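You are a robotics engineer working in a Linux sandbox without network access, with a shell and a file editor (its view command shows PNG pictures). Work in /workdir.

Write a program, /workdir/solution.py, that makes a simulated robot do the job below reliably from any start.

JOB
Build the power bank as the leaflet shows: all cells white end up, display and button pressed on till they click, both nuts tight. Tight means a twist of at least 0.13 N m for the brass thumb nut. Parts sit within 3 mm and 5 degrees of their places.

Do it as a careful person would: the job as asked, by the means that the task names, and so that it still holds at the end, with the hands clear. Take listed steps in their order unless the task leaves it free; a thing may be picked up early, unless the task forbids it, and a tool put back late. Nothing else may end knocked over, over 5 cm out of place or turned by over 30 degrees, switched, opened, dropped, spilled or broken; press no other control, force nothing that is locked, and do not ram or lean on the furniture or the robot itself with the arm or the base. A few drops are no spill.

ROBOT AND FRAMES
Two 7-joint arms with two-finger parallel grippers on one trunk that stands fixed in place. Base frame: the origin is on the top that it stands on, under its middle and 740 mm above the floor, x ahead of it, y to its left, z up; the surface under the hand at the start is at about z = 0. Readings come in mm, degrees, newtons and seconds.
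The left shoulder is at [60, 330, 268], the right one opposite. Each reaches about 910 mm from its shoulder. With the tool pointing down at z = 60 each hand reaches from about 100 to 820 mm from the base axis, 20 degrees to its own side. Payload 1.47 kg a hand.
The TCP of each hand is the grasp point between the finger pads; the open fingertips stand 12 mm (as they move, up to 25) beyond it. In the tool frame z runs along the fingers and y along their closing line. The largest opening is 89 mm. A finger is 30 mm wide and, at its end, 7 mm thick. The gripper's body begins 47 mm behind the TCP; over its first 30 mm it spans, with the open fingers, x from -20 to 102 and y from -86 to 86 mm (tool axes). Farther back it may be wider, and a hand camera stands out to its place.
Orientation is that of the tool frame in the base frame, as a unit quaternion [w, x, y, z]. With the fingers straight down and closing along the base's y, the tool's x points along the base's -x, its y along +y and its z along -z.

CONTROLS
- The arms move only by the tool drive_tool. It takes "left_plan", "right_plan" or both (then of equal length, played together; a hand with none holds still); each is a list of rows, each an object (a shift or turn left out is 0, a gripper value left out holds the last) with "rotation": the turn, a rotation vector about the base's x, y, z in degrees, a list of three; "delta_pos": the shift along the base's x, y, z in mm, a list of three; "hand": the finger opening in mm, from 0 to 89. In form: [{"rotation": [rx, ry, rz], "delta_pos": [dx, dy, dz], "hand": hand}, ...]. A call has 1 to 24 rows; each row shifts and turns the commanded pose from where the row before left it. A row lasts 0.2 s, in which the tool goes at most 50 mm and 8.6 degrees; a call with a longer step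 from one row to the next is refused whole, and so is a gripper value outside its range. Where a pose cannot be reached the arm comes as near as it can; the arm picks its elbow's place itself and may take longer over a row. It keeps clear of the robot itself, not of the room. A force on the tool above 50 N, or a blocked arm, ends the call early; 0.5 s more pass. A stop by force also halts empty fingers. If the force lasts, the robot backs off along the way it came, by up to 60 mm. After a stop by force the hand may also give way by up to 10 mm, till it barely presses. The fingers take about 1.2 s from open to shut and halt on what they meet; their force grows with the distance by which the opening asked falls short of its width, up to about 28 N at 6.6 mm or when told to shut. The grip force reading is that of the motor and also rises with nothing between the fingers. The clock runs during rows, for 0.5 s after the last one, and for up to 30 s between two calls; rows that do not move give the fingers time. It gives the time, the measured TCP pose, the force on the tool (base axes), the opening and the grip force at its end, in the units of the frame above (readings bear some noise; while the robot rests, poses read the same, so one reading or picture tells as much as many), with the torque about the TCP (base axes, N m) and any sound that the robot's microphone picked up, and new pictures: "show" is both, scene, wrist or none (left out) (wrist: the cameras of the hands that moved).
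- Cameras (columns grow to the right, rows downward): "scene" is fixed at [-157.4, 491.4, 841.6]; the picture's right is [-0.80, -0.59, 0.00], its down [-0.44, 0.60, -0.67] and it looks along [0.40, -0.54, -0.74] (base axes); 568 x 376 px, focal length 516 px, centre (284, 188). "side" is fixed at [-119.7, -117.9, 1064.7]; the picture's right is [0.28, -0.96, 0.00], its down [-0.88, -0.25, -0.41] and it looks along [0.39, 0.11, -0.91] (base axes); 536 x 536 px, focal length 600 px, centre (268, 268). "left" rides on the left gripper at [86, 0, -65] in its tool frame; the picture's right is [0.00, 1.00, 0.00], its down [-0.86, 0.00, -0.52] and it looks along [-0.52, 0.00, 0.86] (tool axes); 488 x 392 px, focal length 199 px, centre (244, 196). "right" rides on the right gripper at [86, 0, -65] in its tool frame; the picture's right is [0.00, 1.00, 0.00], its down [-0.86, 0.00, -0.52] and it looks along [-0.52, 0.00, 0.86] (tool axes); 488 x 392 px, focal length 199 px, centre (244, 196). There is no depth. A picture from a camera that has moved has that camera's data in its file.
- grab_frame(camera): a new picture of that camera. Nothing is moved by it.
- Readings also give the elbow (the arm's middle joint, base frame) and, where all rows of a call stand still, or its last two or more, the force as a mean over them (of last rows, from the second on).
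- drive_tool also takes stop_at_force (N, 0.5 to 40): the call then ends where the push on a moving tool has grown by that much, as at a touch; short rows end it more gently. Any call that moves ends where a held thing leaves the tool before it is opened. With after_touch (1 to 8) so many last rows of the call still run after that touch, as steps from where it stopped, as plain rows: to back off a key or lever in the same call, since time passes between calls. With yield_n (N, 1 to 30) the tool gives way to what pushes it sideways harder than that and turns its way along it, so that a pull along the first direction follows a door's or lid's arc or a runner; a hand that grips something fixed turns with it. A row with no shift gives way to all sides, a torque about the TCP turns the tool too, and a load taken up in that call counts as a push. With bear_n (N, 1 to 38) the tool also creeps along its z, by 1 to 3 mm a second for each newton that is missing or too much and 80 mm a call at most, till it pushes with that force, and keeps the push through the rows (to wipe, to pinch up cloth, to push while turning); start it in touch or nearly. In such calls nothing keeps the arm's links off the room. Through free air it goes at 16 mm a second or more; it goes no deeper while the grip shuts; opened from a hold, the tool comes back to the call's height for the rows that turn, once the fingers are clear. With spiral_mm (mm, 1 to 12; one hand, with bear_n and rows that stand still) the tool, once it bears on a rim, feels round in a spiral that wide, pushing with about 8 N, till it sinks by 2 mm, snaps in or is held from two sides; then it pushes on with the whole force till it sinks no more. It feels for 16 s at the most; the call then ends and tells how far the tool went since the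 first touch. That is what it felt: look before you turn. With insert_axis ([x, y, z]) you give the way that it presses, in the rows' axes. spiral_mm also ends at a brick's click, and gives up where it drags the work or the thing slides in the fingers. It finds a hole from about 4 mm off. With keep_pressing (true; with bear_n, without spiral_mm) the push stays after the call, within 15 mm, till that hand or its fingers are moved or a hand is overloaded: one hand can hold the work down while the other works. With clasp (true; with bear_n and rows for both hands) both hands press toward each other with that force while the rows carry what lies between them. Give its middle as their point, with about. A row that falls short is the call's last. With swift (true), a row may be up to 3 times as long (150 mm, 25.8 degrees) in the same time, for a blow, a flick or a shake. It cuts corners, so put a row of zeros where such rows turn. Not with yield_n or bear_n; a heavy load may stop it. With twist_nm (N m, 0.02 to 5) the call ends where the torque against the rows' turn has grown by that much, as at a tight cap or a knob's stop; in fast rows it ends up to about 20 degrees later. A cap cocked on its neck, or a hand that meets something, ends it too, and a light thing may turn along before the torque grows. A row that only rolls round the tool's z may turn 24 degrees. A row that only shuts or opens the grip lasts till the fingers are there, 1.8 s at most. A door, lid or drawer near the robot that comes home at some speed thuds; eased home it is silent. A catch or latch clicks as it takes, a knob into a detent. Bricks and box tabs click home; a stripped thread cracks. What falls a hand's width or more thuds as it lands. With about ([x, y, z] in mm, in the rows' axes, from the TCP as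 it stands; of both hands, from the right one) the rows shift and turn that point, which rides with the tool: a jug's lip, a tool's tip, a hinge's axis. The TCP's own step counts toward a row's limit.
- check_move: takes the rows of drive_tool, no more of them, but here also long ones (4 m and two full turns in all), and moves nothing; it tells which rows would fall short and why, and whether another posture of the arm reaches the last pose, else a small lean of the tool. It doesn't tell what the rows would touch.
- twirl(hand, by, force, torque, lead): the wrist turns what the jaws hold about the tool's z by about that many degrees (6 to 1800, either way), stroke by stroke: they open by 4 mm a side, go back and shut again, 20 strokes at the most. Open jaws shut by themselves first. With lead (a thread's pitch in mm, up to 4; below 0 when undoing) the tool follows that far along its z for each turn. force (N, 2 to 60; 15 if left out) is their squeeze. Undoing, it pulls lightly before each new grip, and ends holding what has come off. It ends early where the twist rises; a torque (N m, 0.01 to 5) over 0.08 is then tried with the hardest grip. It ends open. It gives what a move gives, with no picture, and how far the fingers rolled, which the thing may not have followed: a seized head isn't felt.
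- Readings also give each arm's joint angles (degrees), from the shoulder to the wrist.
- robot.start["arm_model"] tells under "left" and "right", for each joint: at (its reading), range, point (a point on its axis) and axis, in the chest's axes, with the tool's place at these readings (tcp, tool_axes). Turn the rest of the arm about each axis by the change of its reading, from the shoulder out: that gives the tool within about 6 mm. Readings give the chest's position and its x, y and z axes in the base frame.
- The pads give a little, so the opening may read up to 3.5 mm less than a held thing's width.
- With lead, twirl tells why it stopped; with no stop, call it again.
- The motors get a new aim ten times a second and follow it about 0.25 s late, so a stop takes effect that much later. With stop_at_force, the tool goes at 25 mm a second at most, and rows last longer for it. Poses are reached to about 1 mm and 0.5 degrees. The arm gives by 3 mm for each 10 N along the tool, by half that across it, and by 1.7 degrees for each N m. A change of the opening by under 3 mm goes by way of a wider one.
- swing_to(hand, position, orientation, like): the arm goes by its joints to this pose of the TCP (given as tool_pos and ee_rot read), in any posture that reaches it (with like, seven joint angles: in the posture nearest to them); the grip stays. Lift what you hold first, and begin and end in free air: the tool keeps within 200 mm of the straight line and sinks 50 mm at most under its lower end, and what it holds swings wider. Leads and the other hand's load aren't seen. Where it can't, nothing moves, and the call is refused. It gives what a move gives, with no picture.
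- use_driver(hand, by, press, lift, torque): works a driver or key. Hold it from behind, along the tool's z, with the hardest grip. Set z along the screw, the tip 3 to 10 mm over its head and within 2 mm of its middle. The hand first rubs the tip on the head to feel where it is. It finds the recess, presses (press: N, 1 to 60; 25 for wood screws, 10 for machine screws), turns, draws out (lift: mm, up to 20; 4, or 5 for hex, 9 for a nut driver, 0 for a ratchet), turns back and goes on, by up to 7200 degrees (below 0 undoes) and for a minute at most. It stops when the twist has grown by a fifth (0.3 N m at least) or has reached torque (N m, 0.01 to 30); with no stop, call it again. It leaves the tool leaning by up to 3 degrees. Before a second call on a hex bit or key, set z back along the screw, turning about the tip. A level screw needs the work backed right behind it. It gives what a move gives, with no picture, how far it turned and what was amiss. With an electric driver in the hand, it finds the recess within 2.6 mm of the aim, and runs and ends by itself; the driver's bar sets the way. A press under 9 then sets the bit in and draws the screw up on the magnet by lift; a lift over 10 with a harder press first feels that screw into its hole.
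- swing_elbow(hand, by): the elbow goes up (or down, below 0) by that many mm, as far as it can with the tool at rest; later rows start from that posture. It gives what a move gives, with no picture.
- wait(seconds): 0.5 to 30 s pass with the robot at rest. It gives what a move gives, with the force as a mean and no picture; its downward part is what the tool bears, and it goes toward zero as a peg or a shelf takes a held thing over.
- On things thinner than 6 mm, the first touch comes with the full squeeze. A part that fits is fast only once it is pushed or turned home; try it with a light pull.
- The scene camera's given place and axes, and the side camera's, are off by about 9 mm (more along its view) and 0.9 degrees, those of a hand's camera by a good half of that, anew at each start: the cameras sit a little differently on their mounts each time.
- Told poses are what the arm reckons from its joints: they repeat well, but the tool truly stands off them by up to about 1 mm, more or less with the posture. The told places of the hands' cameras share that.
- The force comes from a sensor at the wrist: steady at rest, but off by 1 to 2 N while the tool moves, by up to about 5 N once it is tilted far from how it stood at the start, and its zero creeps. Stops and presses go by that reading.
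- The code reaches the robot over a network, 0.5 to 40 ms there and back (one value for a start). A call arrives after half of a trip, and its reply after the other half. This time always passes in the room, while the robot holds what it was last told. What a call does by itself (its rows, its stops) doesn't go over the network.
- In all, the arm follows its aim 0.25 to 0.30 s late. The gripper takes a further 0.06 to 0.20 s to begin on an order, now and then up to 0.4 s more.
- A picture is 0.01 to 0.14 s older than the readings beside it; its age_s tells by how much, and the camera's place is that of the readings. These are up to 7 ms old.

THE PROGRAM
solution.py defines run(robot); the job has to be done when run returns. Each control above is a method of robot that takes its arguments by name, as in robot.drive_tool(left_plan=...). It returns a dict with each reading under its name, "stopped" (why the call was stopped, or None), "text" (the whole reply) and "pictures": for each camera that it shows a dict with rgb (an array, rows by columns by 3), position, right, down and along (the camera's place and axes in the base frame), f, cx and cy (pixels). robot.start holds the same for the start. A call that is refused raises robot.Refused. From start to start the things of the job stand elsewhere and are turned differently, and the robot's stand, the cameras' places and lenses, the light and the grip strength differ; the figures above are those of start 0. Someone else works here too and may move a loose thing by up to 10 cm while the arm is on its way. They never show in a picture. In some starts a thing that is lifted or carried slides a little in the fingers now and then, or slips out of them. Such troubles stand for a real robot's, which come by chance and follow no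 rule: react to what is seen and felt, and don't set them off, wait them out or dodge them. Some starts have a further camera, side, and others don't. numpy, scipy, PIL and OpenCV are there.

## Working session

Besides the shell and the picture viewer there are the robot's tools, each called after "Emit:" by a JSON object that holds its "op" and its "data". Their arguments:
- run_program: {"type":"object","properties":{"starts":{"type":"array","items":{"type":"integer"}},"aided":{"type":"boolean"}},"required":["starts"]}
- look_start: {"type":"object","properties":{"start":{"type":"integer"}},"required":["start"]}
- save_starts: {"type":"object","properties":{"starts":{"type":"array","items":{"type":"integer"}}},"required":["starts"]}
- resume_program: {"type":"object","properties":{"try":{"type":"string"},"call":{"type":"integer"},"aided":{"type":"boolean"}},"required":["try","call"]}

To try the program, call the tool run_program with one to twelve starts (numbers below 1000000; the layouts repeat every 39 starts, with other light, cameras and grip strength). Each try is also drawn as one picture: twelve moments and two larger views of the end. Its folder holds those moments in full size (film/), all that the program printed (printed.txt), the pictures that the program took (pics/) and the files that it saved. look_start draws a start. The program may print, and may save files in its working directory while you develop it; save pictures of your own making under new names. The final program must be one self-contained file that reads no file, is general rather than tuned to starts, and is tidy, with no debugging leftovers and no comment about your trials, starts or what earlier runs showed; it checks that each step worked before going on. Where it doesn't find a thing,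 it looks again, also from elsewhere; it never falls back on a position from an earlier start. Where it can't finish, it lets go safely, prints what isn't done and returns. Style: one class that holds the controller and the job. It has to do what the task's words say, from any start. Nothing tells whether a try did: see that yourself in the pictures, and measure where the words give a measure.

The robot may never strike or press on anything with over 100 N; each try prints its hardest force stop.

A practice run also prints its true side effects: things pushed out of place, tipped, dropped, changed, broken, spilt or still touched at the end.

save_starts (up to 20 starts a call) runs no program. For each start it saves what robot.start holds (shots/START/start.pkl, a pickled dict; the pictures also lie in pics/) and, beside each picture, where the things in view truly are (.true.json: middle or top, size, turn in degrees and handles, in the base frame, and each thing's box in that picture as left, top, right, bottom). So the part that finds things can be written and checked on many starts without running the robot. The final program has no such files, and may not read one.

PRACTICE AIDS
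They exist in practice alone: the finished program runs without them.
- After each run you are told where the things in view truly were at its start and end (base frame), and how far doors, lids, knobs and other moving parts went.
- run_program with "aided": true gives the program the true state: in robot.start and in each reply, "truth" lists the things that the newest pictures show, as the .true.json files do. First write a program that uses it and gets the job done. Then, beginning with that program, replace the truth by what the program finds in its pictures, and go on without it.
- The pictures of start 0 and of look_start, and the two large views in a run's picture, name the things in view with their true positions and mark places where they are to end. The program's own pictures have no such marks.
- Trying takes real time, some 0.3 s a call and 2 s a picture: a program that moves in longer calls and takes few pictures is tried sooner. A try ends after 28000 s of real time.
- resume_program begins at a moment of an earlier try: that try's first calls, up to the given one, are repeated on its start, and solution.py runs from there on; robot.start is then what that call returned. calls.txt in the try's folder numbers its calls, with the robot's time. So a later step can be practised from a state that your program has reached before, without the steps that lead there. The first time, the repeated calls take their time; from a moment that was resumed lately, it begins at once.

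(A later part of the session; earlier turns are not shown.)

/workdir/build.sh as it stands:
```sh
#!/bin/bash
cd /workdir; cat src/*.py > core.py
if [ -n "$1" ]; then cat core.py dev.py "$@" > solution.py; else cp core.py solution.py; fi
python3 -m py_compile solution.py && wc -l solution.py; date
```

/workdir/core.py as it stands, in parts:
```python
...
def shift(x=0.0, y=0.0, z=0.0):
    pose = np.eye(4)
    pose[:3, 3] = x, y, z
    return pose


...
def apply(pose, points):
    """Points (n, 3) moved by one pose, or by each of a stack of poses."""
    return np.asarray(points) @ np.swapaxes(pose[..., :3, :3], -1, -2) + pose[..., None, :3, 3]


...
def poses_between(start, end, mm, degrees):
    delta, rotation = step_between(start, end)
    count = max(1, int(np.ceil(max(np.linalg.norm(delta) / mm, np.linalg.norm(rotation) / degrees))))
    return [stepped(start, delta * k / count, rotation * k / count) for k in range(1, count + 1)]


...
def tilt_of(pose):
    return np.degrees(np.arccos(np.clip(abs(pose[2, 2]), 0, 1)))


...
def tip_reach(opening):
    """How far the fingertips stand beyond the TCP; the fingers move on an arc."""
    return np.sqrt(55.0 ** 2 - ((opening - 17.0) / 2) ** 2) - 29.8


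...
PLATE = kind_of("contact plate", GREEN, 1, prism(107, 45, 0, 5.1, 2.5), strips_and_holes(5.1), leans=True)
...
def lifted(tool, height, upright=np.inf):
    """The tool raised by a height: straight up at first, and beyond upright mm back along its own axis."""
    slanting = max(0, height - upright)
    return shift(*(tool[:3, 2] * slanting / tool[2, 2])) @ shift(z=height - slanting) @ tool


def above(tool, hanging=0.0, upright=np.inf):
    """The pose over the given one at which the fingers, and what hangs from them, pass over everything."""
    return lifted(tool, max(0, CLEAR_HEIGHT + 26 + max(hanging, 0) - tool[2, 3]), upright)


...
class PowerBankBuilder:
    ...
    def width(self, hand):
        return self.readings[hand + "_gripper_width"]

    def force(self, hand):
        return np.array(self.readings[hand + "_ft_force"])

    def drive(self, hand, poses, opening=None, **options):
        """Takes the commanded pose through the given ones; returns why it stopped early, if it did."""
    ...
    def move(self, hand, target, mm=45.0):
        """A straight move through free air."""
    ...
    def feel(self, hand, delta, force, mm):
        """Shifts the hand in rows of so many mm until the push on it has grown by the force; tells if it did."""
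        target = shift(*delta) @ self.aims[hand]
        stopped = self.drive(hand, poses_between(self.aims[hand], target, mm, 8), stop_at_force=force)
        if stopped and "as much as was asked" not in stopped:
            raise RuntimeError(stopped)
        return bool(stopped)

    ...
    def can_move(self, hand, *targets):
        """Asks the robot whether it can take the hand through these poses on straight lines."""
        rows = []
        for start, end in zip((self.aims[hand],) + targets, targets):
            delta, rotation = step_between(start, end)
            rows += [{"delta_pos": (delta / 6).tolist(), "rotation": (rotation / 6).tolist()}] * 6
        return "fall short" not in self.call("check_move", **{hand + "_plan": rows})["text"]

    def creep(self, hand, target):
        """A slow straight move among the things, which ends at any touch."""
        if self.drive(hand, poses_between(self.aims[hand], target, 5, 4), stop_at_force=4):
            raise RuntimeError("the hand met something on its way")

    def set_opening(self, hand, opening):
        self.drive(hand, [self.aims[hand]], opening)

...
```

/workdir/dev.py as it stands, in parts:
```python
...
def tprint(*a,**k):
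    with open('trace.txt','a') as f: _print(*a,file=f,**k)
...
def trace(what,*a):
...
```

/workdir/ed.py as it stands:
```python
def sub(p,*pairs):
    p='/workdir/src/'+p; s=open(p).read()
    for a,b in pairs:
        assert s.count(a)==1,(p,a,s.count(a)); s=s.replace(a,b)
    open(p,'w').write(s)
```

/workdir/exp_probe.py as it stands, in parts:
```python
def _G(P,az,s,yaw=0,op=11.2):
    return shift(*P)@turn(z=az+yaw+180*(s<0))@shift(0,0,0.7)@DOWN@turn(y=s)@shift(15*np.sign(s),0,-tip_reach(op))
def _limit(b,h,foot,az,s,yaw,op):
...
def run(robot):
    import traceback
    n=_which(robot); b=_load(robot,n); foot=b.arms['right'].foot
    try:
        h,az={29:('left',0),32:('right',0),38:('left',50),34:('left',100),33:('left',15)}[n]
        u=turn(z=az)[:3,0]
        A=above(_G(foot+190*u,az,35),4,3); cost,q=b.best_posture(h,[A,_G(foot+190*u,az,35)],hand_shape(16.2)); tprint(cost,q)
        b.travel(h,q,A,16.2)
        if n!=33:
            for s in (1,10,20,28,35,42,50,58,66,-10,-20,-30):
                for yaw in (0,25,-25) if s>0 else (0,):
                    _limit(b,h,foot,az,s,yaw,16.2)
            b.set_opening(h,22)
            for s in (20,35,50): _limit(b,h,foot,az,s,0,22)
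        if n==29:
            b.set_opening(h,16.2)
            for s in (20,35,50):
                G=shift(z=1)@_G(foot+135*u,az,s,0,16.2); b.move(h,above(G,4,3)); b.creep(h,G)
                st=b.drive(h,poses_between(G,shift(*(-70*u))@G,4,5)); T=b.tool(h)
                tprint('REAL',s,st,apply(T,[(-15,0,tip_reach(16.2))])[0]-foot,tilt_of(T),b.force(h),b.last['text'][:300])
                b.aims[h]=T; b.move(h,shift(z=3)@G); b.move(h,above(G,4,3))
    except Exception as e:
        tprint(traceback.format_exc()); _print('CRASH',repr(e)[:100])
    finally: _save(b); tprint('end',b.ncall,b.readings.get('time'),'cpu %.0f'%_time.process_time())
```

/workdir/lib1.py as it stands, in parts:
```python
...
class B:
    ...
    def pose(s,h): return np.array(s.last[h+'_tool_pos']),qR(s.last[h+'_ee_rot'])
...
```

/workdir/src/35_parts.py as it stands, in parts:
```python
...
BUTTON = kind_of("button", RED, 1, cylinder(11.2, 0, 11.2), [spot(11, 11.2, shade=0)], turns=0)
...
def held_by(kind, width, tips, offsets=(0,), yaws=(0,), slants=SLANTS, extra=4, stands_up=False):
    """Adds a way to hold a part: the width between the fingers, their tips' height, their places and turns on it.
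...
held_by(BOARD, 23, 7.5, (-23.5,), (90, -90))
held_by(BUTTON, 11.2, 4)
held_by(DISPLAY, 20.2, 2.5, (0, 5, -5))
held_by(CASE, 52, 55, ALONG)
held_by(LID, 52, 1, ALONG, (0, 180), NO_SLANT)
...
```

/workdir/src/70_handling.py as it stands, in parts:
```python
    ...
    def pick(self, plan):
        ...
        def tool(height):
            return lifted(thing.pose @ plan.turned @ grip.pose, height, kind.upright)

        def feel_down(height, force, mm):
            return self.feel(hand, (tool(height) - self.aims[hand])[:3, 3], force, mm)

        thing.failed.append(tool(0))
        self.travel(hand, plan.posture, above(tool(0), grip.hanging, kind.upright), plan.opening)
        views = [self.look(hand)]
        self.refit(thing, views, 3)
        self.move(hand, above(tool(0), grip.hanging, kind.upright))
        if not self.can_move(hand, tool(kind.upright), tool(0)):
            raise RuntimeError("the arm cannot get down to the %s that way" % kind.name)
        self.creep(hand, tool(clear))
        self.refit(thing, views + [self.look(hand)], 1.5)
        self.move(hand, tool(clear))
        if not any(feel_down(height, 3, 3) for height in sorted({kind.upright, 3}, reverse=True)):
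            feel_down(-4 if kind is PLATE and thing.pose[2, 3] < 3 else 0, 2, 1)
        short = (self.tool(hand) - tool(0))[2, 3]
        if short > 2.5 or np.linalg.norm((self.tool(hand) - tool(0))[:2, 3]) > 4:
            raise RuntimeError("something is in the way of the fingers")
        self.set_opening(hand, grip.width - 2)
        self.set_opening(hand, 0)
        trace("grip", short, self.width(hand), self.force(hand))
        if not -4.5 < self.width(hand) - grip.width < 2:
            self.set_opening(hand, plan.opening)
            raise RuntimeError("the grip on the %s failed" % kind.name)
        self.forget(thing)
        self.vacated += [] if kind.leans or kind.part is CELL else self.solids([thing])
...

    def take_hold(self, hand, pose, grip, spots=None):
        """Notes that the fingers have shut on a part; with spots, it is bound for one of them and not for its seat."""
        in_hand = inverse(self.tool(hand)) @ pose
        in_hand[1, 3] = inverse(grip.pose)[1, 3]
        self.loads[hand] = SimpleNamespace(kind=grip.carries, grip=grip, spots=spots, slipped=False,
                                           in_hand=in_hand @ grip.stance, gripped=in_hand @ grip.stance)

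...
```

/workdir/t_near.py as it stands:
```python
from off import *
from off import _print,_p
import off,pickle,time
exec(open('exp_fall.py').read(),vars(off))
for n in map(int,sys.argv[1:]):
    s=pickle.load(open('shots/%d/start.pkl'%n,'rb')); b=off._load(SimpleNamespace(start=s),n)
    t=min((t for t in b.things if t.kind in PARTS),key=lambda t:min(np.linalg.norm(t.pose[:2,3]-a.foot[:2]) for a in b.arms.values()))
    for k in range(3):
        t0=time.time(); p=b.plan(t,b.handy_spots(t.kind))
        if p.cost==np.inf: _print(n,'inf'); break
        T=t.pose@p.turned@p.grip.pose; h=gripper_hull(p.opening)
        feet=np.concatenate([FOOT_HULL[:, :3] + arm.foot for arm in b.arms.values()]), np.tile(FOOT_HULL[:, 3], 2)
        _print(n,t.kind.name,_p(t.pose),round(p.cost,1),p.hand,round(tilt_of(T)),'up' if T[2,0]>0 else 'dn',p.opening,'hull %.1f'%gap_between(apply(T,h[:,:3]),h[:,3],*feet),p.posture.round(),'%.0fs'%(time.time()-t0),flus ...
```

Emit:
{"op": "run_program", "data": {"starts": [29,32,38,34], "aided": true}}

```text
start 29: the program ran to its end; ended at 13 s after 4 calls; force stops 0; side effects: none; picture: runs/045_start29/film.png
truly, at the start (base frame, mm): power bank base middle [84.0, -125.0, 54.0], turned -83.0 degrees; green contact plate middle [315.0, -307.0, 7.0], turned -123.0 degrees; black cell holder middle [308.0, -189.0, 12.0], turned 6.0 degrees; purple cell middle [214.0, 73.0, 33.0], turned 116.0 degrees; purple cell middle [305.0, 67.0, 33.0], turned -43.0 degrees; purple cell middle [305.0, 17.0, 33.0], turned 4.0 degrees; purple cell middle [305.0, -119.0, 33.0], turned -96.0 degrees; purple cell middle [269.0, 163.0, 33.0], turned -93.0 degrees; purple cell middle [255.0, 67.0, 33.0], turned 145.0 degrees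; purple cell middle [255.0, 17.0, 33.0], turned -168.0 degrees; purple cell middle [296.0, -81.0, 33.0], turned 104.0 degrees; orange cell cap middle [221.0, -489.0, 7.0], turned 179.0 degrees; white spacer middle [283.0, -424.0, 5.0], turned 11.0 degrees; white spacer middle [354.0, -474.0, 5.0], turned 95.0 degrees; blue control board middle [431.0, 148.0, 7.0], turned 172.0 degrees; silver case middle [491.0, -188.0, 40.0], turned -82.0 degrees
truly, at the end (base frame, mm): power bank base middle [84.0, -125.0, 54.0], turned -83.0 degrees; green contact plate middle [315.0, -307.0, 7.0], turned -123.0 degrees; black cell holder middle [308.0, -189.0, 12.0], turned 6.0 degrees; purple cell middle [214.0, 73.0, 33.0], turned 116.0 degrees; purple cell middle [305.0, 67.0, 33.0], turned -43.0 degrees; purple cell middle [305.0, 17.0, 33.0], turned 4.0 degrees; purple cell middle [305.0, -119.0, 33.0], turned -96.0 degrees; purple cell middle [269.0, 163.0, 33.0], turned -93.0 degrees; purple cell middle [255.0, 67.0, 33.0], turned 145.0 degrees; purple cell middle [255.0, 17.0, 33.0], turned -168.0 degrees; purple cell middle [296.0, -81.0, 33.0], turned 104.0 degrees; orange cell cap middle [221.0, -489.0, 7.0], turned 179.0 degrees; white spacer middle [283.0, -424.0, 5.0], turned 11.0 degrees; white spacer middle [354.0, -474.0, 5.0], turned 95.0 degrees; blue control board middle [431.0, 148.0, 7.0], turned 172.0 degrees; silver case middle [491.0, -188.0, 40.0], turned -82.0 degrees
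CRASH ValueError('setting an array element with a sequence. The requested array has an inhomogeneous shape

start 32: the program ran to its end; ended at 18 s after 39 calls; force stops 0; side effects: none; picture: runs/045_start32/film.png
truly, at the start (base frame, mm): power bank base middle [202.0, -10.0, 54.0], turned -87.0 degrees; green contact plate middle [199.0, -158.0, 11.0], turned -87.0 degrees; black cell holder middle [376.0, -334.0, 12.0], turned -78.0 degrees; purple cell middle [474.0, 311.0, 33.0], turned 127.0 degrees; purple cell middle [255.0, 217.0, 33.0], turned -43.0 degrees; purple cell middle [255.0, 167.0, 33.0], turned 4.0 degrees; purple cell middle [281.0, 16.0, 33.0], turned 1.0 degrees; purple cell middle [264.0, 380.0, 33.0], turned 101.0 degrees; purple cell middle [205.0, 217.0, 33.0], turned 145.0 degrees; purple cell middle [205.0, 167.0, 33.0], turned -168.0 degrees; purple cell middle [146.0, 148.0, 33.0], turned 146.0 degrees; orange cell cap middle [248.0, -365.0, 7.0], turned -54.0 degrees; white spacer middle [474.0, -234.0, 5.0], turned -40.0 degrees; white spacer middle [203.0, -268.0, 5.0], turned -16.0 degrees; blue control board middle [94.0, -42.0, 7.0], turned 103.0 degrees; silver case middle [435.0, -33.0, 40.0], turned 88.0 degrees
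truly, at the end (base frame, mm): power bank base middle [202.0, -10.0, 54.0], turned -87.0 degrees; green contact plate middle [199.0, -158.0, 11.0], turned -87.0 degrees; black cell holder middle [376.0, -334.0, 12.0], turned -78.0 degrees; purple cell middle [474.0, 311.0, 33.0], turned 127.0 degrees; purple cell middle [255.0, 217.0, 33.0], turned -43.0 degrees; purple cell middle [255.0, 167.0, 33.0], turned 4.0 degrees; purple cell middle [281.0, 16.0, 33.0], turned 1.0 degrees; purple cell middle [264.0, 380.0, 33.0], turned 101.0 degrees; purple cell middle [205.0, 217.0, 33.0], turned 145.0 degrees; purple cell middle [205.0, 167.0, 33.0], turned -168.0 degrees; purple cell middle [146.0, 148.0, 33.0], turned 146.0 degrees; orange cell cap middle [248.0, -365.0, 7.0], turned -54.0 degrees; white spacer middle [474.0, -234.0, 5.0], turned -40.0 degrees; white spacer middle [203.0, -268.0, 5.0], turned -16.0 degrees; blue control board middle [94.0, -42.0, 7.0], turned 103.0 degrees; silver case middle [435.0, -33.0, 40.0], turned 88.0 degrees

start 38: the program ran to its end; ended at 14 s after 39 calls; force stops 0; side effects: none; picture: runs/045_start38/film.png
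truly, at the start (base frame, mm): power bank base middle [300.0, -69.0, 54.0], turned -102.0 degrees; green contact plate middle [216.0, -173.0, 10.0], turned -89.0 degrees; black cell holder middle [257.0, -413.0, 12.0], turned 11.0 degrees; purple cell middle [334.0, 244.0, 33.0], turned 17.0 degrees; purple cell middle [255.0, 167.0, 33.0], turned -43.0 degrees; purple cell middle [255.0, 117.0, 33.0], turned 4.0 degrees; purple cell middle [366.0, 4.0, 33.0], turned 164.0 degrees; purple cell middle [41.0, 198.0, 33.0], turned 35.0 degrees; purple cell middle [205.0, 167.0, 33.0], turned 145.0 degrees; purple cell middle [205.0, 117.0, 33.0], turned -168.0 degrees; purple cell middle [205.0, 67.0, 33.0], turned -121.0 degrees; orange cell cap middle [335.0, -196.0, 7.0], turned -32.0 degrees; white spacer middle [154.0, -171.0, 5.0], turned 57.0 degrees; white spacer middle [393.0, -58.0, 5.0], turned -171.0 degrees; blue control board middle [335.0, 87.0, 13.0], turned 63.0 degrees; silver case middle [144.0, -64.0, 40.0], turned -176.0 degrees
truly, at the end (base frame, mm): power bank base middle [300.0, -69.0, 54.0], turned -102.0 degrees; green contact plate middle [216.0, -173.0, 10.0], turned -89.0 degrees; black cell holder middle [257.0, -413.0, 12.0], turned 11.0 degrees; purple cell middle [334.0, 244.0, 33.0], turned 17.0 degrees; purple cell middle [255.0, 167.0, 33.0], turned -43.0 degrees; purple cell middle [255.0, 117.0, 33.0], turned 4.0 degrees; purple cell middle [366.0, 4.0, 33.0], turned 164.0 degrees; purple cell middle [41.0, 198.0, 33.0], turned 35.0 degrees; purple cell middle [205.0, 167.0, 33.0], turned 145.0 degrees; purple cell middle [205.0, 117.0, 33.0], turned -168.0 degrees; purple cell middle [205.0, 67.0, 33.0], turned -121.0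 degrees; orange cell cap middle [335.0, -196.0, 7.0], turned -32.0 degrees; white spacer middle [154.0, -171.0, 5.0], turned 57.0 degrees; white spacer middle [393.0, -58.0, 5.0], turned -171.0 degrees; blue control board middle [335.0, 87.0, 13.0], turned 63.0 degrees; silver case middle [144.0, -64.0, 40.0], turned -176.0 degrees

start 34: the program ran to its end; ended at 8 s after 3 calls; force stops 0; side effects: none; picture: runs/045_start34/film.png
truly, at the start (base frame, mm): power bank base middle [343.0, -40.0, 54.0], turned -93.0 degrees; green contact plate middle [177.0, -216.0, 3.0], turned -120.0 degrees; black cell holder middle [354.0, -217.0, 12.0], turned -127.0 degrees; purple cell middle [437.0, 280.0, 33.0], turned 116.0 degrees; purple cell middle [305.0, 167.0, 33.0], turned -43.0 degrees; purple cell middle [305.0, 117.0, 33.0], turned 4.0 degrees; purple cell middle [479.0, 38.0, 33.0], turned -19.0 degrees; purple cell middle [217.0, 261.0, 33.0], turned -64.0 degrees; purple cell middle [255.0, 167.0, 33.0], turned 145.0 degrees; purple cell middle [255.0, 117.0, 33.0], turned -168.0 degrees; purple cell middle [255.0, 67.0, 33.0], turned -121.0 degrees; orange cell cap middle [443.0, -421.0, 7.0], turned 119.0 degrees; white spacer middle [242.0, -117.0, 5.0], turned -49.0 degrees; white spacer middle [261.0, -53.0, 5.0], turned 95.0 degrees; blue control board middle [138.0, -40.0, 7.0], turned 46.0 degrees; silver case middle [474.0, -67.0, 40.0], turned 92.0 degrees
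truly, at the end (base frame, mm): power bank base middle [343.0, -40.0, 54.0], turned -93.0 degrees; green contact plate middle [177.0, -216.0, 3.0], turned -120.0 degrees; black cell holder middle [354.0, -217.0, 12.0], turned -127.0 degrees; purple cell middle [437.0, 280.0, 33.0], turned 116.0 degrees; purple cell middle [305.0, 167.0, 33.0], turned -43.0 degrees; purple cell middle [305.0, 117.0, 33.0], turned 4.0 degrees; purple cell middle [479.0, 38.0, 33.0], turned -19.0 degrees; purple cell middle [217.0, 261.0, 33.0], turned -64.0 degrees; purple cell middle [255.0, 167.0, 33.0], turned 145.0 degrees; purple cell middle [255.0, 117.0, 33.0], turned -168.0 degrees; purple cell middle [255.0, 67.0, 33.0], turned -121.0 degrees; orange cell cap middle [443.0, -421.0, 7.0], turned 119.0 degrees; white spacer middle [242.0, -117.0, 5.0], turned -49.0 degrees; white spacer middle [261.0, -53.0, 5.0], turned 95.0 degrees; blue control board middle [138.0, -40.0, 7.0], turned 46.0 degrees; silver case middle [474.0, -67.0, 40.0], turned 92.0 degrees
CRASH ValueError('setting an array element with a sequence. The requested array has an inhomogeneous shape
```

```bash
cd /workdir; for n in 29 32 38 34; do echo == $n; cut -c1-210 runs/045_start$n/trace.txt | awk '/^LIM/ && NF==7 {printf "%s/%s/%s:%s  ", $4,$5,$6,$7; next} {print}'; done
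```

```text
== 29
inf None
Traceback (most recent call last):
  File "solution.py", line 2080, in run
    b.travel(h,q,A,16.2)
    ~~~~~~~~^^^^^^^^^^^^
  File "solution.py", line 1143, in travel
    self.follow_route(hand, posture, target)
    ~~~~~~~~~~~~~~~~~^^^^^^^^^^^^^^^^^^^^^^^
  File "solution.py", line 1123, in follow_route
    way = self.route(hand, posture, direct)
  File "solution.py", line 1071, in route
    ends = np.array([start, goal])
ValueError: setting an array element with a sequence. The requested array has an inhomogeneous shape after 1 dimensions. The detected shape was (2,) + inhomogeneous part.

end 4 13.0 cpu 2
== 32
6.6830971217086 [ 89.2   29.98 -95.35 130.53  20.3   89.93 156.64]
LIM right 0 1 0 16.2 None right hand would fall short: row 4, 5, 6 (row 4: the arm would meet the robot's body; short by 32.0 mm and 0.0 degrees; no clear posture reaches the last pose from here)
LIM right 0 1 25 16.2 None right hand would fall short: row 4, 5, 6 (row 4: the arm would meet the robot's body; short by 28.0 mm and 0.0 degrees; no clear posture reaches the last pose from here)
LIM right 0 1 -25 16.2 None right hand would fall short: row 4, 5, 6 (row 4: the arm would meet the robot's body; short by 31.0 mm and 0.0 degrees; no clear posture reaches the last pose from here)
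10/0/16.2:187.0  LIM right 0 10 25 16.2 None right hand would fall short: row 5, 6 (row 5: the arm would meet the robot's body; short by 4.0 mm and 0.0 degrees; no clear posture reaches the last pose from here)
10/-25/16.2:186.0  20/0/16.2:152.0  20/25/16.2:147.0  20/-25/16.2:144.0  28/0/16.2:130.0  28/25/16.2:129.0  28/-25/16.2:128.0  35/0/16.2:113.0  35/25/16.2:114.0  35/-25/16.2:113.0  42/0/16.2:95.0  42/25/16.2:101.0  42/-25/16.2:101.0  50/0/16.2:92.0  50/25/16.2:98.0  50/-25/16.2:98.0  58/0/16.2:90.0  58/25/16.2:95.0  58/-25/16.2:95.0  LIM right 0 66 0 16.2 None right hand would fall short: row 4, 5, 11 (row 4: the arm is stretched; short by 30.0 mm and 4.0 degrees; no clear posture reaches the last pose from here)
LIM right 0 66 25 16.2 None right hand would fall short: row 4, 11 (row 4: the arm is stretched; short by 23.0 mm and 4.0 degrees; no clear posture reaches the last pose from here)
LIM right 0 66 -25 16.2 None right hand would fall short: row 4, 5, 11 (row 4: joint 7 at its end (1 is at the shoulder); short by 23.0 mm and 4.0 degrees; no clear posture reaches the last pose from here)
-10/0/16.2:168.0  -20/0/16.2:118.0  -30/0/16.2:101.0  20/0/22:152.0  35/0/22:113.0  50/0/22:92.0  end 6 18.1 cpu 3
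== 38
1.6985674427778399 [  48.14    3.51    8.84  131.29   49.15   45.64 -108.67]
1/0/16.2:189.0  1/25/16.2:175.0  1/-25/16.2:166.0  10/0/16.2:170.0  10/25/16.2:162.0  10/-25/16.2:152.0  20/0/16.2:145.0  20/25/16.2:143.0  20/-25/16.2:133.0  28/0/16.2:124.0  28/25/16.2:124.0  28/-25/16.2:120.0  35/0/16.2:106.0  35/25/16.2:107.0  35/-25/16.2:106.0  42/0/16.2:91.0  42/25/16.2:91.0  42/-25/16.2:95.0  50/0/16.2:87.0  50/25/16.2:88.0  50/-25/16.2:92.0  58/0/16.2:84.0  58/25/16.2:86.0  58/-25/16.2:90.0  66/0/16.2:83.0  66/25/16.2:83.0  66/-25/16.2:87.0  -10/0/16.2:118.0  -20/0/16.2:99.0  -30/0/16.2:95.0  20/0/22:145.0  35/0/22:106.0  50/0/22:87.0  end 6 13.8 cpu 2
== 34
inf None
Traceback (most recent call last):
  File "solution.py", line 2080, in run
    b.travel(h,q,A,16.2)
    ~~~~~~~~^^^^^^^^^^^^
  File "solution.py", line 1143, in travel
    self.follow_route(hand, posture, target)
    ~~~~~~~~~~~~~~~~~^^^^^^^^^^^^^^^^^^^^^^^
  File "solution.py", line 1123, in follow_route
    way = self.route(hand, posture, direct)
  File "solution.py", line 1071, in route
    ends = np.array([start, goal])
ValueError: setting an array element with a sequence. The requested array has an inhomogeneous shape after 1 dimensions. The detected shape was (2,) + inhomogeneous part.

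end 3 7.8 cpu 2
```

```bash
cd /workdir && export OMP_NUM_THREADS=1 && python3 - <<'E'
s=open('exp_probe.py').read()
s=s.replace("if n!=33:","if 0:").replace("if n==29:","if 1:").replace("for s in (20,35,50):\n                G=shift(z=1)@_G(foot+135*u","for s in (42,50,56):\n                G=shift(z=1)@_G(foot+115*u").replace("shift(*(-70*u))@G,4,5)","shift(*(-40*u))@G,2,5)").replace("b.last['text'][:300]","b.last['text'][:0]")
open('exp_probe.py','w').write(s)
E
./build.sh exp_lib2.py exp_probe.py
```

```text
2096 solution.py
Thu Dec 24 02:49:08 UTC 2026
```

Emit:
{"op": "run_program", "data": {"starts": [38], "aided": true}}

```text
start 38: the program ran to its end; ended at 63 s after 24 calls; force stops 0; side effects: none; picture: runs/046_start38/film.png
truly, at the start (base frame, mm): power bank base middle [300.0, -69.0, 54.0], turned -102.0 degrees; green contact plate middle [216.0, -173.0, 10.0], turned -89.0 degrees; black cell holder middle [257.0, -413.0, 12.0], turned 11.0 degrees; purple cell middle [334.0, 244.0, 33.0], turned 17.0 degrees; purple cell middle [255.0, 167.0, 33.0], turned -43.0 degrees; purple cell middle [255.0, 117.0, 33.0], turned 4.0 degrees; purple cell middle [366.0, 4.0, 33.0], turned 164.0 degrees; purple cell middle [41.0, 198.0, 33.0], turned 35.0 degrees; purple cell middle [205.0, 167.0, 33.0], turned 145.0 degrees; purple cell middle [205.0, 117.0, 33.0], turned -168.0 degrees; purple cell middle [205.0, 67.0, 33.0], turned -121.0 degrees; orange cell cap middle [335.0, -196.0, 7.0], turned -32.0 degrees; white spacer middle [154.0, -171.0, 5.0], turned 57.0 degrees; white spacer middle [393.0, -58.0, 5.0], turned -171.0 degrees; blue control board middle [335.0, 87.0, 13.0], turned 63.0 degrees; silver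 case middle [144.0, -64.0, 40.0], turned -176.0 degrees
truly, at the end (base frame, mm): power bank base middle [300.0, -69.0, 54.0], turned -102.0 degrees; green contact plate middle [216.0, -173.0, 10.0], turned -89.0 degrees; black cell holder middle [257.0, -413.0, 12.0], turned 11.0 degrees; purple cell middle [334.0, 244.0, 33.0], turned 17.0 degrees; purple cell middle [255.0, 167.0, 33.0], turned -43.0 degrees; purple cell middle [255.0, 117.0, 33.0], turned 4.0 degrees; purple cell middle [366.0, 4.0, 33.0], turned 164.0 degrees; purple cell middle [41.0, 198.0, 33.0], turned 35.0 degrees; purple cell middle [205.0, 167.0, 33.0], turned 145.0 degrees; purple cell middle [205.0, 117.0, 33.0], turned -168.0 degrees; purple cell middle [205.0, 67.0, 33.0], turned -121.0 degrees; orange cell cap middle [335.0, -196.0, 7.0], turned -32.0 degrees; white spacer middle [154.0, -171.0, 5.0], turned 57.0 degrees; white spacer middle [393.0, -58.0, 5.0], turned -171.0 degrees; blue control board middle [335.0, 87.0, 13.0], turned 63.0 degrees; silver case middle [144.0, -64.0, 40.0], turned -176.0 degrees
```

```bash
cd /workdir; cut -c1-250 runs/046_start38/trace.txt; cat runs/046_start38/calls.txt
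```

```text
1.6985674427778399 [  48.14    3.51    8.84  131.29   49.15   45.64 -108.67]
REAL 42 None [56.95 69.08  0.54] 42.03867070403773 [-0.7  0.9  0.1] 
REAL 50 None [57.44 67.59  2.7 ] 49.924892909931984 [-0.8  1.   0. ] 
REAL 56 None [56.05 67.1   2.49] 56.08440630851693 [-0.7  1.3  0. ] 
end 24 62.8 cpu 3
1 4.2 s swing_to
2 6.6 s swing_to
3 8.3 s swing_to
4 10.1 s drive_tool
5 12.1 s swing_to
6 12.8 s drive_tool
7 13.8 s drive_tool
8 19.1 s drive_tool
9 21.6 s drive_tool
10 26.2 s drive_tool
11 27.1 s drive_tool
12 28.4 s drive_tool
13 29.2 s drive_tool
14 34.5 s drive_tool
15 38.1 s drive_tool
16 42.7 s drive_tool
17 43.4 s drive_tool
18 45.0 s drive_tool
19 45.7 s drive_tool
20 51.1 s drive_tool
21 55.8 s drive_tool
22 60.4 s drive_tool
23 61.3 s drive_tool
24 62.8 s drive_tool
```

```bash
cd /workdir && export OMP_NUM_THREADS=1 && python3 - <<'E'
from ed import sub
sub('70_handling.py',('''        if not self.can_move(hand, tool(kind.upright), tool(0)):
''','''        leeway = shift(*(-8 * tool(0)[:3, 2] * (1, 1, 0)))
        if not self.can_move(hand, leeway @ tool(kind.upright), leeway @ tool(0)):
'''),('''            feel_down(-4 if kind is PLATE and thing.pose[2, 3] < 3 else 0, 2, 1)
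        short = (self.tool(hand) - tool(0))[2, 3]
        if short > 2.5 or np.linalg.norm((self.tool(hand) - tool(0))[:2, 3]) > 4:
''','''            if not feel_down(-4 if kind is PLATE and thing.pose[2, 3] < 3 else 0, 2, 1):
                self.close_in(hand, tool(0))
        short = (self.tool(hand) - tool(0))[2, 3]
        trace("down", (self.tool(hand) - tool(0))[:3, 3])
        if short > 2.5 or np.linalg.norm((self.tool(hand) - tool(0))[:2, 3]) > 4.5:
'''),('''    def take_hold(self, hand, pose, grip, spots=None):''','''    def close_in(self, hand, target):
        """Close to an arm's foot the robot holds a slanting hand off. It gets nearest by going down first, then in."""
        for axes in ((0, 0, 1), (1, 1, 0)):
            if np.linalg.norm((self.tool(hand) - target)[:2, 3]) > 2:
                self.aims[hand] = self.tool(hand)
                self.feel(hand, (target - self.aims[hand])[:3, 3] * axes, 2, 1)
                self.aims[hand] = self.tool(hand)

    def take_hold(self, hand, pose, grip, spots=None):'''))
E
echo "ATTEMPTS=3" > exp_att.py; ./build.sh exp_fall.py exp_att.py
```

```text
2090 solution.py
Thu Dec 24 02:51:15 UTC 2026
```

Emit:
{"op": "run_program", "data": {"starts": [11,35,36], "aided": true}}

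```text
start 11: the program ran to its end; ended at 134 s after 32 calls; force stops 0; side effects: none; picture: runs/047_start11/film.png
truly, at the start (base frame, mm): power bank base middle [181.0, 13.0, 54.0], turned -171.0 degrees; green contact plate middle [197.0, -111.0, 3.0], turned -85.0 degrees; black cell holder middle [419.0, -252.0, 12.0], turned -166.0 degrees; purple cell middle [305.0, 217.0, 33.0], turned -90.0 degrees; purple cell middle [305.0, 167.0, 33.0], turned -43.0 degrees; purple cell middle [337.0, 110.0, 33.0], turned 13.0 degrees; purple cell middle [313.0, -170.0, 33.0], turned 113.0 degrees; purple cell middle [292.0, 255.0, 33.0], turned 84.0 degrees; purple cell middle [255.0, 167.0, 33.0], turned 145.0 degrees; purple cell middle [255.0, 117.0, 33.0], turned -168.0 degrees; purple cell middle [280.0, -11.0, 33.0], turned 96.0 degrees; orange cell cap middle [584.0, -335.0, 7.0], turned -37.0 degrees; white spacer middle [253.0, -70.0, 5.0], turned -12.0 degrees; white spacer middle [270.0, -137.0, 5.0], turned -68.0 degrees; blue control board middle [388.0, 130.0, 15.0], turned -92.0 degrees; silver case middle [368.0, -11.0, 40.0], turned -55.0 degrees
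truly, at the end (base frame, mm): power bank base middle [181.0, 13.0, 54.0], turned -171.0 degrees; green contact plate middle [197.0, -111.0, 3.0], turned -85.0 degrees; black cell holder middle [419.0, -252.0, 12.0], turned -166.0 degrees; purple cell middle [305.0, 217.0, 33.0], turned -90.0 degrees; purple cell middle [305.0, 167.0, 33.0], turned -43.0 degrees; purple cell middle [337.0, 110.0, 33.0], turned 13.0 degrees; purple cell middle [313.0, -170.0, 33.0], turned 113.0 degrees; purple cell middle [292.0, 255.0, 33.0], turned 84.0 degrees; purple cell middle [255.0, 167.0, 33.0], turned 145.0 degrees; purple cell middle [255.0, 117.0, 33.0], turned -168.0 degrees; purple cell middle [280.0, -11.0, 33.0], turned 96.0 degrees; orange cell cap middle [584.0, -335.0, 7.0], turned -37.0 degrees; white spacer middle [253.0, -70.0, 5.0], turned -12.0 degrees; white spacer middle [270.0, -137.0, 5.0], turned -68.0 degrees; blue control board middle [388.0, 130.0, 15.0], turned -92.0 degrees; silver case middle [368.0, -11.0, 40.0], turned -55.0 degrees
Trouble: the arm cannot get down to the button that way.
Trouble: the arm cannot get down to the button that way.
Trouble: the grip on the button failed.

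start 35: the program ran to its end; ended at 83 s after 31 calls; force stops 0; side effects: none; picture: runs/047_start35/film.png
truly, at the start (base frame, mm): power bank base middle [249.0, -32.0, 54.0], turned -96.0 degrees; green contact plate middle [297.0, -191.0, 7.0], turned -104.0 degrees; black cell holder middle [390.0, -236.0, 12.0], turned -114.0 degrees; purple cell middle [305.0, 217.0, 33.0], turned -90.0 degrees; purple cell middle [349.0, 192.0, 33.0], turned -6.0 degrees; purple cell middle [305.0, 117.0, 33.0], turned 4.0 degrees; purple cell middle [399.0, -109.0, 33.0], turned -115.0 degrees; purple cell middle [255.0, 217.0, 33.0], turned 98.0 degrees; purple cell middle [339.0, 155.0, 33.0], turned -159.0 degrees; purple cell middle [255.0, 117.0, 33.0], turned -168.0 degrees; purple cell middle [179.0, 45.0, 33.0], turned 90.0 degrees; orange cell cap middle [617.0, -329.0, 7.0], turned 180.0 degrees; white spacer middle [500.0, -388.0, 5.0], turned 156.0 degrees; white spacer middle [40.0, -244.0, 5.0], turned -94.0 degrees; blue control board middle [152.0, 190.0, 7.0], turned -41.0 degrees; silver case middle [440.0, 2.0, 40.0], turned 100.0 degrees
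truly, at the end (base frame, mm): power bank base middle [249.0, -32.0, 54.0], turned -96.0 degrees; green contact plate middle [297.0, -191.0, 7.0], turned -104.0 degrees; black cell holder middle [390.0, -236.0, 12.0], turned -114.0 degrees; purple cell middle [305.0, 217.0, 33.0], turned -90.0 degrees; purple cell middle [349.0, 192.0, 33.0], turned -6.0 degrees; purple cell middle [305.0, 117.0, 33.0], turned 4.0 degrees; purple cell middle [399.0, -109.0, 33.0], turned -115.0 degrees; purple cell middle [255.0, 217.0, 33.0], turned 98.0 degrees; purple cell middle [339.0, 155.0, 33.0], turned -159.0 degrees; purple cell middle [255.0, 117.0, 33.0], turned -168.0 degrees; purple cell middle [179.0, 45.0, 33.0], turned 90.0 degrees; orange cell cap middle [617.0, -329.0, 7.0], turned 180.0 degrees; white spacer middle [500.0, -388.0, 5.0], turned 156.0 degrees; white spacer middle [170.0, -60.0, 5.0], turned -78.0 degrees; blue control board middle [152.0, 190.0, 7.0], turned -41.0 degrees; silver case middle [440.0, 2.0, 40.0], turned 100.0 degrees

start 36: the program ran to its end; ended at 87 s after 32 calls; force stops 0; side effects: none; picture: runs/047_start36/film.png
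truly, at the start (base frame, mm): power bank base middle [408.0, -63.0, 54.0], turned 1.0 degrees; green contact plate middle [159.0, -146.0, 3.0], turned -93.0 degrees; black cell holder middle [394.0, -362.0, 12.0], turned 175.0 degrees; purple cell middle [255.0, 267.0, 33.0], turned -90.0 degrees; purple cell middle [255.0, 217.0, 33.0], turned -43.0 degrees; purple cell middle [255.0, 167.0, 33.0], turned 4.0 degrees; purple cell middle [255.0, 117.0, 33.0], turned 51.0 degrees; purple cell middle [256.0, 354.0, 33.0], turned -30.0 degrees; purple cell middle [205.0, 217.0, 33.0], turned 145.0 degrees; purple cell middle [205.0, 167.0, 33.0], turned -168.0 degrees; purple cell middle [205.0, 117.0, 33.0], turned -121.0 degrees; orange cell cap middle [217.0, -22.0, 7.0], turned 46.0 degrees; white spacer middle [388.0, -268.0, 5.0], turned 26.0 degrees; white spacer middle [150.0, -311.0, 5.0], turned -101.0 degrees; blue control board middle [77.0, 187.0, 7.0], turned 145.0 degrees; silver case middle [370.0, 56.0, 40.0], turned 148.0 degrees
truly, at the end (base frame, mm): power bank base middle [408.0, -63.0, 54.0], turned 1.0 degrees; green contact plate middle [159.0, -146.0, 3.0], turned -93.0 degrees; black cell holder middle [394.0, -362.0, 12.0], turned 175.0 degrees; purple cell middle [255.0, 267.0, 33.0], turned -90.0 degrees; purple cell middle [255.0, 217.0, 33.0], turned -43.0 degrees; purple cell middle [255.0, 167.0, 33.0], turned 4.0 degrees; purple cell middle [255.0, 117.0, 33.0], turned 51.0 degrees; purple cell middle [256.0, 354.0, 33.0], turned -30.0 degrees; purple cell middle [205.0, 217.0, 33.0], turned 145.0 degrees; purple cell middle [205.0, 167.0, 33.0], turned -168.0 degrees; purple cell middle [205.0, 117.0, 33.0], turned -121.0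 degrees; orange cell cap middle [217.0, -22.0, 7.0], turned 46.0 degrees; white spacer middle [388.0, -268.0, 5.0], turned 26.0 degrees; white spacer middle [282.0, -140.0, 5.0], turned -133.0 degrees; blue control board middle [77.0, 187.0, 7.0], turned 145.0 degrees; silver case middle [370.0, 56.0, 40.0], turned 148.0 degrees
```

```bash
cd /workdir; for n in 11 35 36; do echo == $n; cut -c1-200 runs/047_start$n/trace.txt; done
```

```text
== 11
  plan button (146.6 -331.1 0.0 y0.6 t0.0) right 23.1 58 11.2 (460.0 0.0 0.0 y105.0 t0.0) 51.4
  refit button (146.5 -329.8 0.0 y0.6 t0.0) [-0.16 1.21 0.00|0.00 0.00 -0.00] 0.83/23
  CHECK 8 right hand would fall short: row 6 (row 6: the arm would meet the robot's body; short by 5.0 mm and 0.0 degrees; another posture of the arm reaches the last pose)
!! Trouble: the arm cannot get down to the button that way.
  plan button (146.5 -329.8 0.0 y0.6 t0.0) right 27.3 58 11.2 (460.0 0.0 0.0 y105.0 t0.0) 43.1
  refit button (146.8 -329.6 0.0 y0.6 t0.0) [0.34 0.25 -0.01|0.00 0.00 -0.00] 0.69/23
  CHECK 14 right hand would fall short: row 6 (row 6: the arm would meet the robot's body; short by 4.0 mm and 0.0 degrees; another posture of the arm reaches the last pose)
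!! Trouble: the arm cannot get down to the button that way.
  plan button (146.8 -329.6 0.0 y0.6 t0.0) right 35.1 58 11.2 (460.0 0.0 0.0 y105.0 t0.0) 78.0
  refit button (146.9 -329.5 0.0 y0.6 t0.0) [0.06 0.14 -0.00|0.00 0.00 -0.00] 0.73/23
  refit button (146.9 -329.1 0.0 y0.6 t0.0) [0.06 0.37 0.03|0.00 0.00 -0.00] 0.66/68
  down [3.67 0.61 0.28]
  grip 0.28 0.0 [0. 0. 0.]
!! Trouble: the grip on the button failed.
RESULT button False
end 32 134.3 cpu 111
== 35
  found cell (339.8 155.3 0.2 y0.0 t0.0) 0.37 0.95
  plan spacer (40.2 -243.5 -0.1 y-0.7 t0.0) left 16.4 25 12 (170.0 -60.0 0.0 y-60.0 t0.0) 187.4
  refit spacer (39.9 -244.0 -0.1 y-0.7 t0.0) [-0.35 -0.46 -0.01|0.00 0.00 -0.00] 0.81/40
  refit spacer (40.0 -243.8 -0.3 y-0.7 t0.0) [0.10 0.12 -0.26|0.00 0.00 0.00] 0.69/98
  down [-0.2   0.62 -0.33]
  grip -0.33 11.5 [0.2 0.  0. ]
  load [0.54 -0.02 0.24|0.02 0.06 -0.00] now [-9.83 -0.02 -27.96|-0.16 24.94 -0.02] 0.34/42
  refit spacer (170.0 -59.5 -0.0 y-60.0 t0.0) [-0.41 0.20 -0.01|0.00 0.00 -0.00] 0.79/54
TRUTH [([170.0, -60.0, 5.0], -78.0, 0)]
  plan spacer (170.0 -59.5 -0.0 y-60.0 t0.0) left 1.4 0 12 None 82.7
RESULT spacer True
end 30 82.7 cpu 32
== 36
  plan spacer (149.5 -311.0 0.2 y-0.2 t0.0) left 16.9 50 12 (280.0 -140.0 0.0 y-15.0 t0.0) 47.3
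  refit spacer (150.3 -310.8 0.2 y-0.2 t0.0) [0.80 0.29 -0.01|0.00 0.00 0.00] 0.76/33
  refit spacer (150.3 -311.1 0.2 y-0.2 t0.0) [-0.01 -0.31 -0.03|0.00 0.00 0.00] 0.73/92
  down [0.01 1.5  0.4 ]
  grip 0.4 11.2 [-0.4  0.2  2.9]
  load [-1.21 -0.06 0.02|0.02 -0.29 -0.00] now [13.05 -0.07 -30.55|0.21 -50.41 0.17] 0.42/45
  refit spacer (282.2 -139.5 -0.0 y-15.0 t0.0) [2.03 1.06 -0.00|0.00 0.00 -0.00] 0.93/39
TRUTH [([282.0, -140.0, 5.0], -133.0, 0)]
  plan spacer (282.2 -139.5 -0.0 y-15.0 t0.0) left 1.2 0 12 None 86.7
RESULT spacer True
end 31 86.7 cpu 47
```

```bash
cd /workdir && export OMP_NUM_THREADS=1 && python3 - <<'E'
from ed import sub
sub('35_parts.py',('''held_by(BUTTON, 11.2, 4)
''','''held_by(BUTTON, 11.2, 4)
held_by(BUTTON, 11.2, 1.8, (3,), slants={49: 1})
'''))
E
./build.sh exp_fall.py exp_att.py; sed -i "s/p.posture.round(),/p.posture.round(),round(yaw_of(t.pose@p.turned)),/" t_near.py; python3 t_near.py 11
```

```text
2091 solution.py
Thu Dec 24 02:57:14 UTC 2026
11 button (146.6 -331.1 0.0 y0.6 t0.0) 19.9 left 49 up 20.2 hull 0.6 [  38.   66.   39.   47.   12.   87. -106.] 16 4s
11 button (146.6 -331.1 0.0 y0.6 t0.0) 27.9 left 49 up 20.2 hull 0.6 [  38.   66.   39.   47.   12.   87. -106.] 16 4s
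11 button (146.6 -331.1 0.0 y0.6 t0.0) 35.9 left 49 up 20.2 hull 0.6 [  38.   66.   39.   47.   12.   87. -106.] 16 4s
```

Emit:
{"op": "run_program", "data": {"starts": [11], "aided": true}}

```text
start 11: the program ran to its end; ended at 140 s after 39 calls; force stops 0; side effects: none; picture: runs/048_start11/film.png
truly, at the start (base frame, mm): power bank base middle [181.0, 13.0, 54.0], turned -171.0 degrees; green contact plate middle [197.0, -111.0, 3.0], turned -85.0 degrees; black cell holder middle [419.0, -252.0, 12.0], turned -166.0 degrees; purple cell middle [305.0, 217.0, 33.0], turned -90.0 degrees; purple cell middle [305.0, 167.0, 33.0], turned -43.0 degrees; purple cell middle [337.0, 110.0, 33.0], turned 13.0 degrees; purple cell middle [313.0, -170.0, 33.0], turned 113.0 degrees; purple cell middle [292.0, 255.0, 33.0], turned 84.0 degrees; purple cell middle [255.0, 167.0, 33.0], turned 145.0 degrees; purple cell middle [255.0, 117.0, 33.0], turned -168.0 degrees; purple cell middle [280.0, -11.0, 33.0], turned 96.0 degrees; orange cell cap middle [584.0, -335.0, 7.0], turned -37.0 degrees; white spacer middle [253.0, -70.0, 5.0], turned -12.0 degrees; white spacer middle [270.0, -137.0, 5.0], turned -68.0 degrees; blue control board middle [388.0, 130.0, 15.0], turned -92.0 degrees; silver case middle [368.0, -11.0, 40.0], turned -55.0 degrees
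truly, at the end (base frame, mm): power bank base middle [181.0, 13.0, 54.0], turned -171.0 degrees; green contact plate middle [197.0, -111.0, 3.0], turned -85.0 degrees; black cell holder middle [419.0, -252.0, 12.0], turned -166.0 degrees; purple cell middle [305.0, 217.0, 33.0], turned -90.0 degrees; purple cell middle [305.0, 167.0, 33.0], turned -43.0 degrees; purple cell middle [337.0, 110.0, 33.0], turned 13.0 degrees; purple cell middle [313.0, -170.0, 33.0], turned 113.0 degrees; purple cell middle [292.0, 255.0, 33.0], turned 84.0 degrees; purple cell middle [255.0, 167.0, 33.0], turned 145.0 degrees; purple cell middle [255.0, 117.0, 33.0], turned -168.0 degrees; purple cell middle [280.0, -11.0, 33.0], turned 96.0 degrees; orange cell cap middle [584.0, -335.0, 7.0], turned -37.0 degrees; white spacer middle [253.0, -70.0, 5.0], turned -12.0 degrees; white spacer middle [270.0, -137.0, 5.0], turned -68.0 degrees; blue control board middle [388.0, 130.0, 15.0], turned -92.0 degrees; silver case middle [368.0, -11.0, 40.0], turned -55.0 degrees
Trouble: the grip on the button failed.
Trouble: the arm cannot get down to the button that way.
Trouble: the arm cannot get down to the button that way.
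```

```bash
cd /workdir; for n in 11; do echo == $n; cut -c1-200 runs/048_start$n/trace.txt; done
```

```text
== 11
  plan button (146.6 -331.1 0.0 y0.6 t0.0) left 21.2 49 11.2 (470.0 -60.0 0.0 y75.0 t0.0) 51.4
  refit button (147.2 -328.1 -0.0 y0.6 t0.0) [0.54 2.94 -0.01|0.00 0.00 -0.00] 0.78/27
  refit button (147.2 -328.0 0.0 y0.6 t0.0) [0.01 0.06 0.01|0.00 0.00 0.00] 0.70/76
  down [ 1.71  1.49 -0.09]
  grip -0.09 0.0 [ 0.  -0.4 -0.2]
!! Trouble: the grip on the button failed.
  plan button (147.2 -328.0 0.0 y0.6 t0.0) left 27.1 49 11.2 (470.0 -60.0 0.0 y75.0 t0.0) 69.3
  refit button (142.1 -330.6 0.1 y0.6 t0.0) [-5.12 -2.49 0.06|0.00 0.00 0.00] 0.80/27
  CHECK 28 left hand would fall short: row 6 (row 6: the arm would meet the robot's body; short by 18.0 mm and 0.0 degrees; no clear posture reaches the last pose from here)
!! Trouble: the arm cannot get down to the button that way.
  plan button (142.1 -330.6 0.1 y0.6 t0.0) right 41.6 49 11.2 (460.0 0.0 0.0 y105.0 t0.0) 100.2
  refit button (140.7 -331.9 0.1 y0.6 t0.0) [-1.34 -1.26 0.01|0.00 0.00 -0.00] 0.77/27
  CHECK 39 right hand would fall short: row 6 (row 6: the arm would meet the robot's body; short by 15.0 mm and 0.0 degrees; another posture of the arm reaches the last pose)
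!! Trouble: the arm cannot get down to the button that way.
RESULT button False
end 39 140.4 cpu 79
```

```bash
cd /workdir && export OMP_NUM_THREADS=1 && python3 - <<'E'
s=open('exp_probe.py').read()
a=s.index("        if 0:"); z=s.index("    except Exception")
s=s[:a]+'''        for op in (35,50,65,80):
            b.set_opening(h,op)
            for s in (42,50): _limit(b,h,foot,az,s,0,16.2); tprint('   opening',op)
        b.set_opening(h,60)
        G=shift(z=1)@_G(foot+115*u,az,50,0,16.2); b.move(h,above(G,4,3)); b.creep(h,G)
        def rep(w,st=None):
            T=b.tool(h); tprint('REAL',w,st,apply(T,[(-15,0,tip_reach(16.2))])[0]-foot,tilt_of(T),b.force(h),b.width(h))
        rep('in',b.drive(h,poses_between(G,shift(*(-27*u))@G,2,5)))
        b.aims[h]=b.tool(h); b.set_opening(h,12); rep('shut')
        rep('up',b.drive(h,[lifted(b.aims[h],k,3) for k in (3,10,20,35)]))
'''+s[z:]
open('exp_probe.py','w').write(s)
E
./build.sh exp_lib2.py exp_probe.py
```

```text
2105 solution.py
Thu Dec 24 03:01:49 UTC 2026
```

Emit:
{"op": "run_program", "data": {"starts": [32], "aided": true}}

```text
start 32: the program ran to its end; ended at 37 s after 24 calls; force stops 0; side effects: none; picture: runs/049_start32/film.png
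truly, at the start (base frame, mm): power bank base middle [202.0, -10.0, 54.0], turned -87.0 degrees; green contact plate middle [199.0, -158.0, 11.0], turned -87.0 degrees; black cell holder middle [376.0, -334.0, 12.0], turned -78.0 degrees; purple cell middle [474.0, 311.0, 33.0], turned 127.0 degrees; purple cell middle [255.0, 217.0, 33.0], turned -43.0 degrees; purple cell middle [255.0, 167.0, 33.0], turned 4.0 degrees; purple cell middle [281.0, 16.0, 33.0], turned 1.0 degrees; purple cell middle [264.0, 380.0, 33.0], turned 101.0 degrees; purple cell middle [205.0, 217.0, 33.0], turned 145.0 degrees; purple cell middle [205.0, 167.0, 33.0], turned -168.0 degrees; purple cell middle [146.0, 148.0, 33.0], turned 146.0 degrees; orange cell cap middle [248.0, -365.0, 7.0], turned -54.0 degrees; white spacer middle [474.0, -234.0, 5.0], turned -40.0 degrees; white spacer middle [203.0, -268.0, 5.0], turned -16.0 degrees; blue control board middle [94.0, -42.0, 7.0], turned 103.0 degrees; silver case middle [435.0, -33.0, 40.0], turned 88.0 degrees
truly, at the end (base frame, mm): power bank base middle [202.0, -10.0, 54.0], turned -87.0 degrees; green contact plate middle [199.0, -158.0, 11.0], turned -87.0 degrees; black cell holder middle [376.0, -334.0, 12.0], turned -78.0 degrees; purple cell middle [474.0, 311.0, 33.0], turned 127.0 degrees; purple cell middle [255.0, 217.0, 33.0], turned -43.0 degrees; purple cell middle [255.0, 167.0, 33.0], turned 4.0 degrees; purple cell middle [281.0, 16.0, 33.0], turned 1.0 degrees; purple cell middle [264.0, 380.0, 33.0], turned 101.0 degrees; purple cell middle [205.0, 217.0, 33.0], turned 145.0 degrees; purple cell middle [205.0, 167.0, 33.0], turned -168.0 degrees; purple cell middle [146.0, 148.0, 33.0], turned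 146.0 degrees; orange cell cap middle [248.0, -365.0, 7.0], turned -54.0 degrees; white spacer middle [474.0, -234.0, 5.0], turned -40.0 degrees; white spacer middle [203.0, -268.0, 5.0], turned -16.0 degrees; blue control board middle [94.0, -42.0, 7.0], turned 103.0 degrees; silver case middle [435.0, -33.0, 40.0], turned 88.0 degrees
```

```bash
cd /workdir; cut -c1-250 runs/049_start32/trace.txt
```

```text
6.6830971217086 [ 89.2   29.98 -95.35 130.53  20.3   89.93 156.64]
LIM right 0 42 0 16.2 95.0 
   opening 35
LIM right 0 50 0 16.2 91.0 
   opening 35
LIM right 0 42 0 16.2 95.0 
   opening 50
LIM right 0 50 0 16.2 88.0 
   opening 50
LIM right 0 42 0 16.2 95.0 
   opening 65
LIM right 0 50 0 16.2 84.0 
   opening 65
LIM right 0 42 0 16.2 95.0 
   opening 80
LIM right 0 50 0 16.2 79.0 
   opening 80
REAL in None [90.41 -0.34  2.32] 50.054653575000906 [0.  0.3 0. ] 60.0
REAL shut None [90.51 -0.24  2.32] 50.054653575000906 [0.1 0.5 0. ] 11.5
  STOP 16 drive_tool stopped in row 2 (right hand): the arm was blocked (arm near the robot's body); the commanded pose is now the measured one
REAL up stopped in row 2 (right hand): the arm was blocked (arm near the robot's body); the commanded pose is now the measured one [90.51 -0.24  2.32] 50.054653575000906 [0.1 0.6 0. ] 11.5
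end 16 36.8 cpu 3
```

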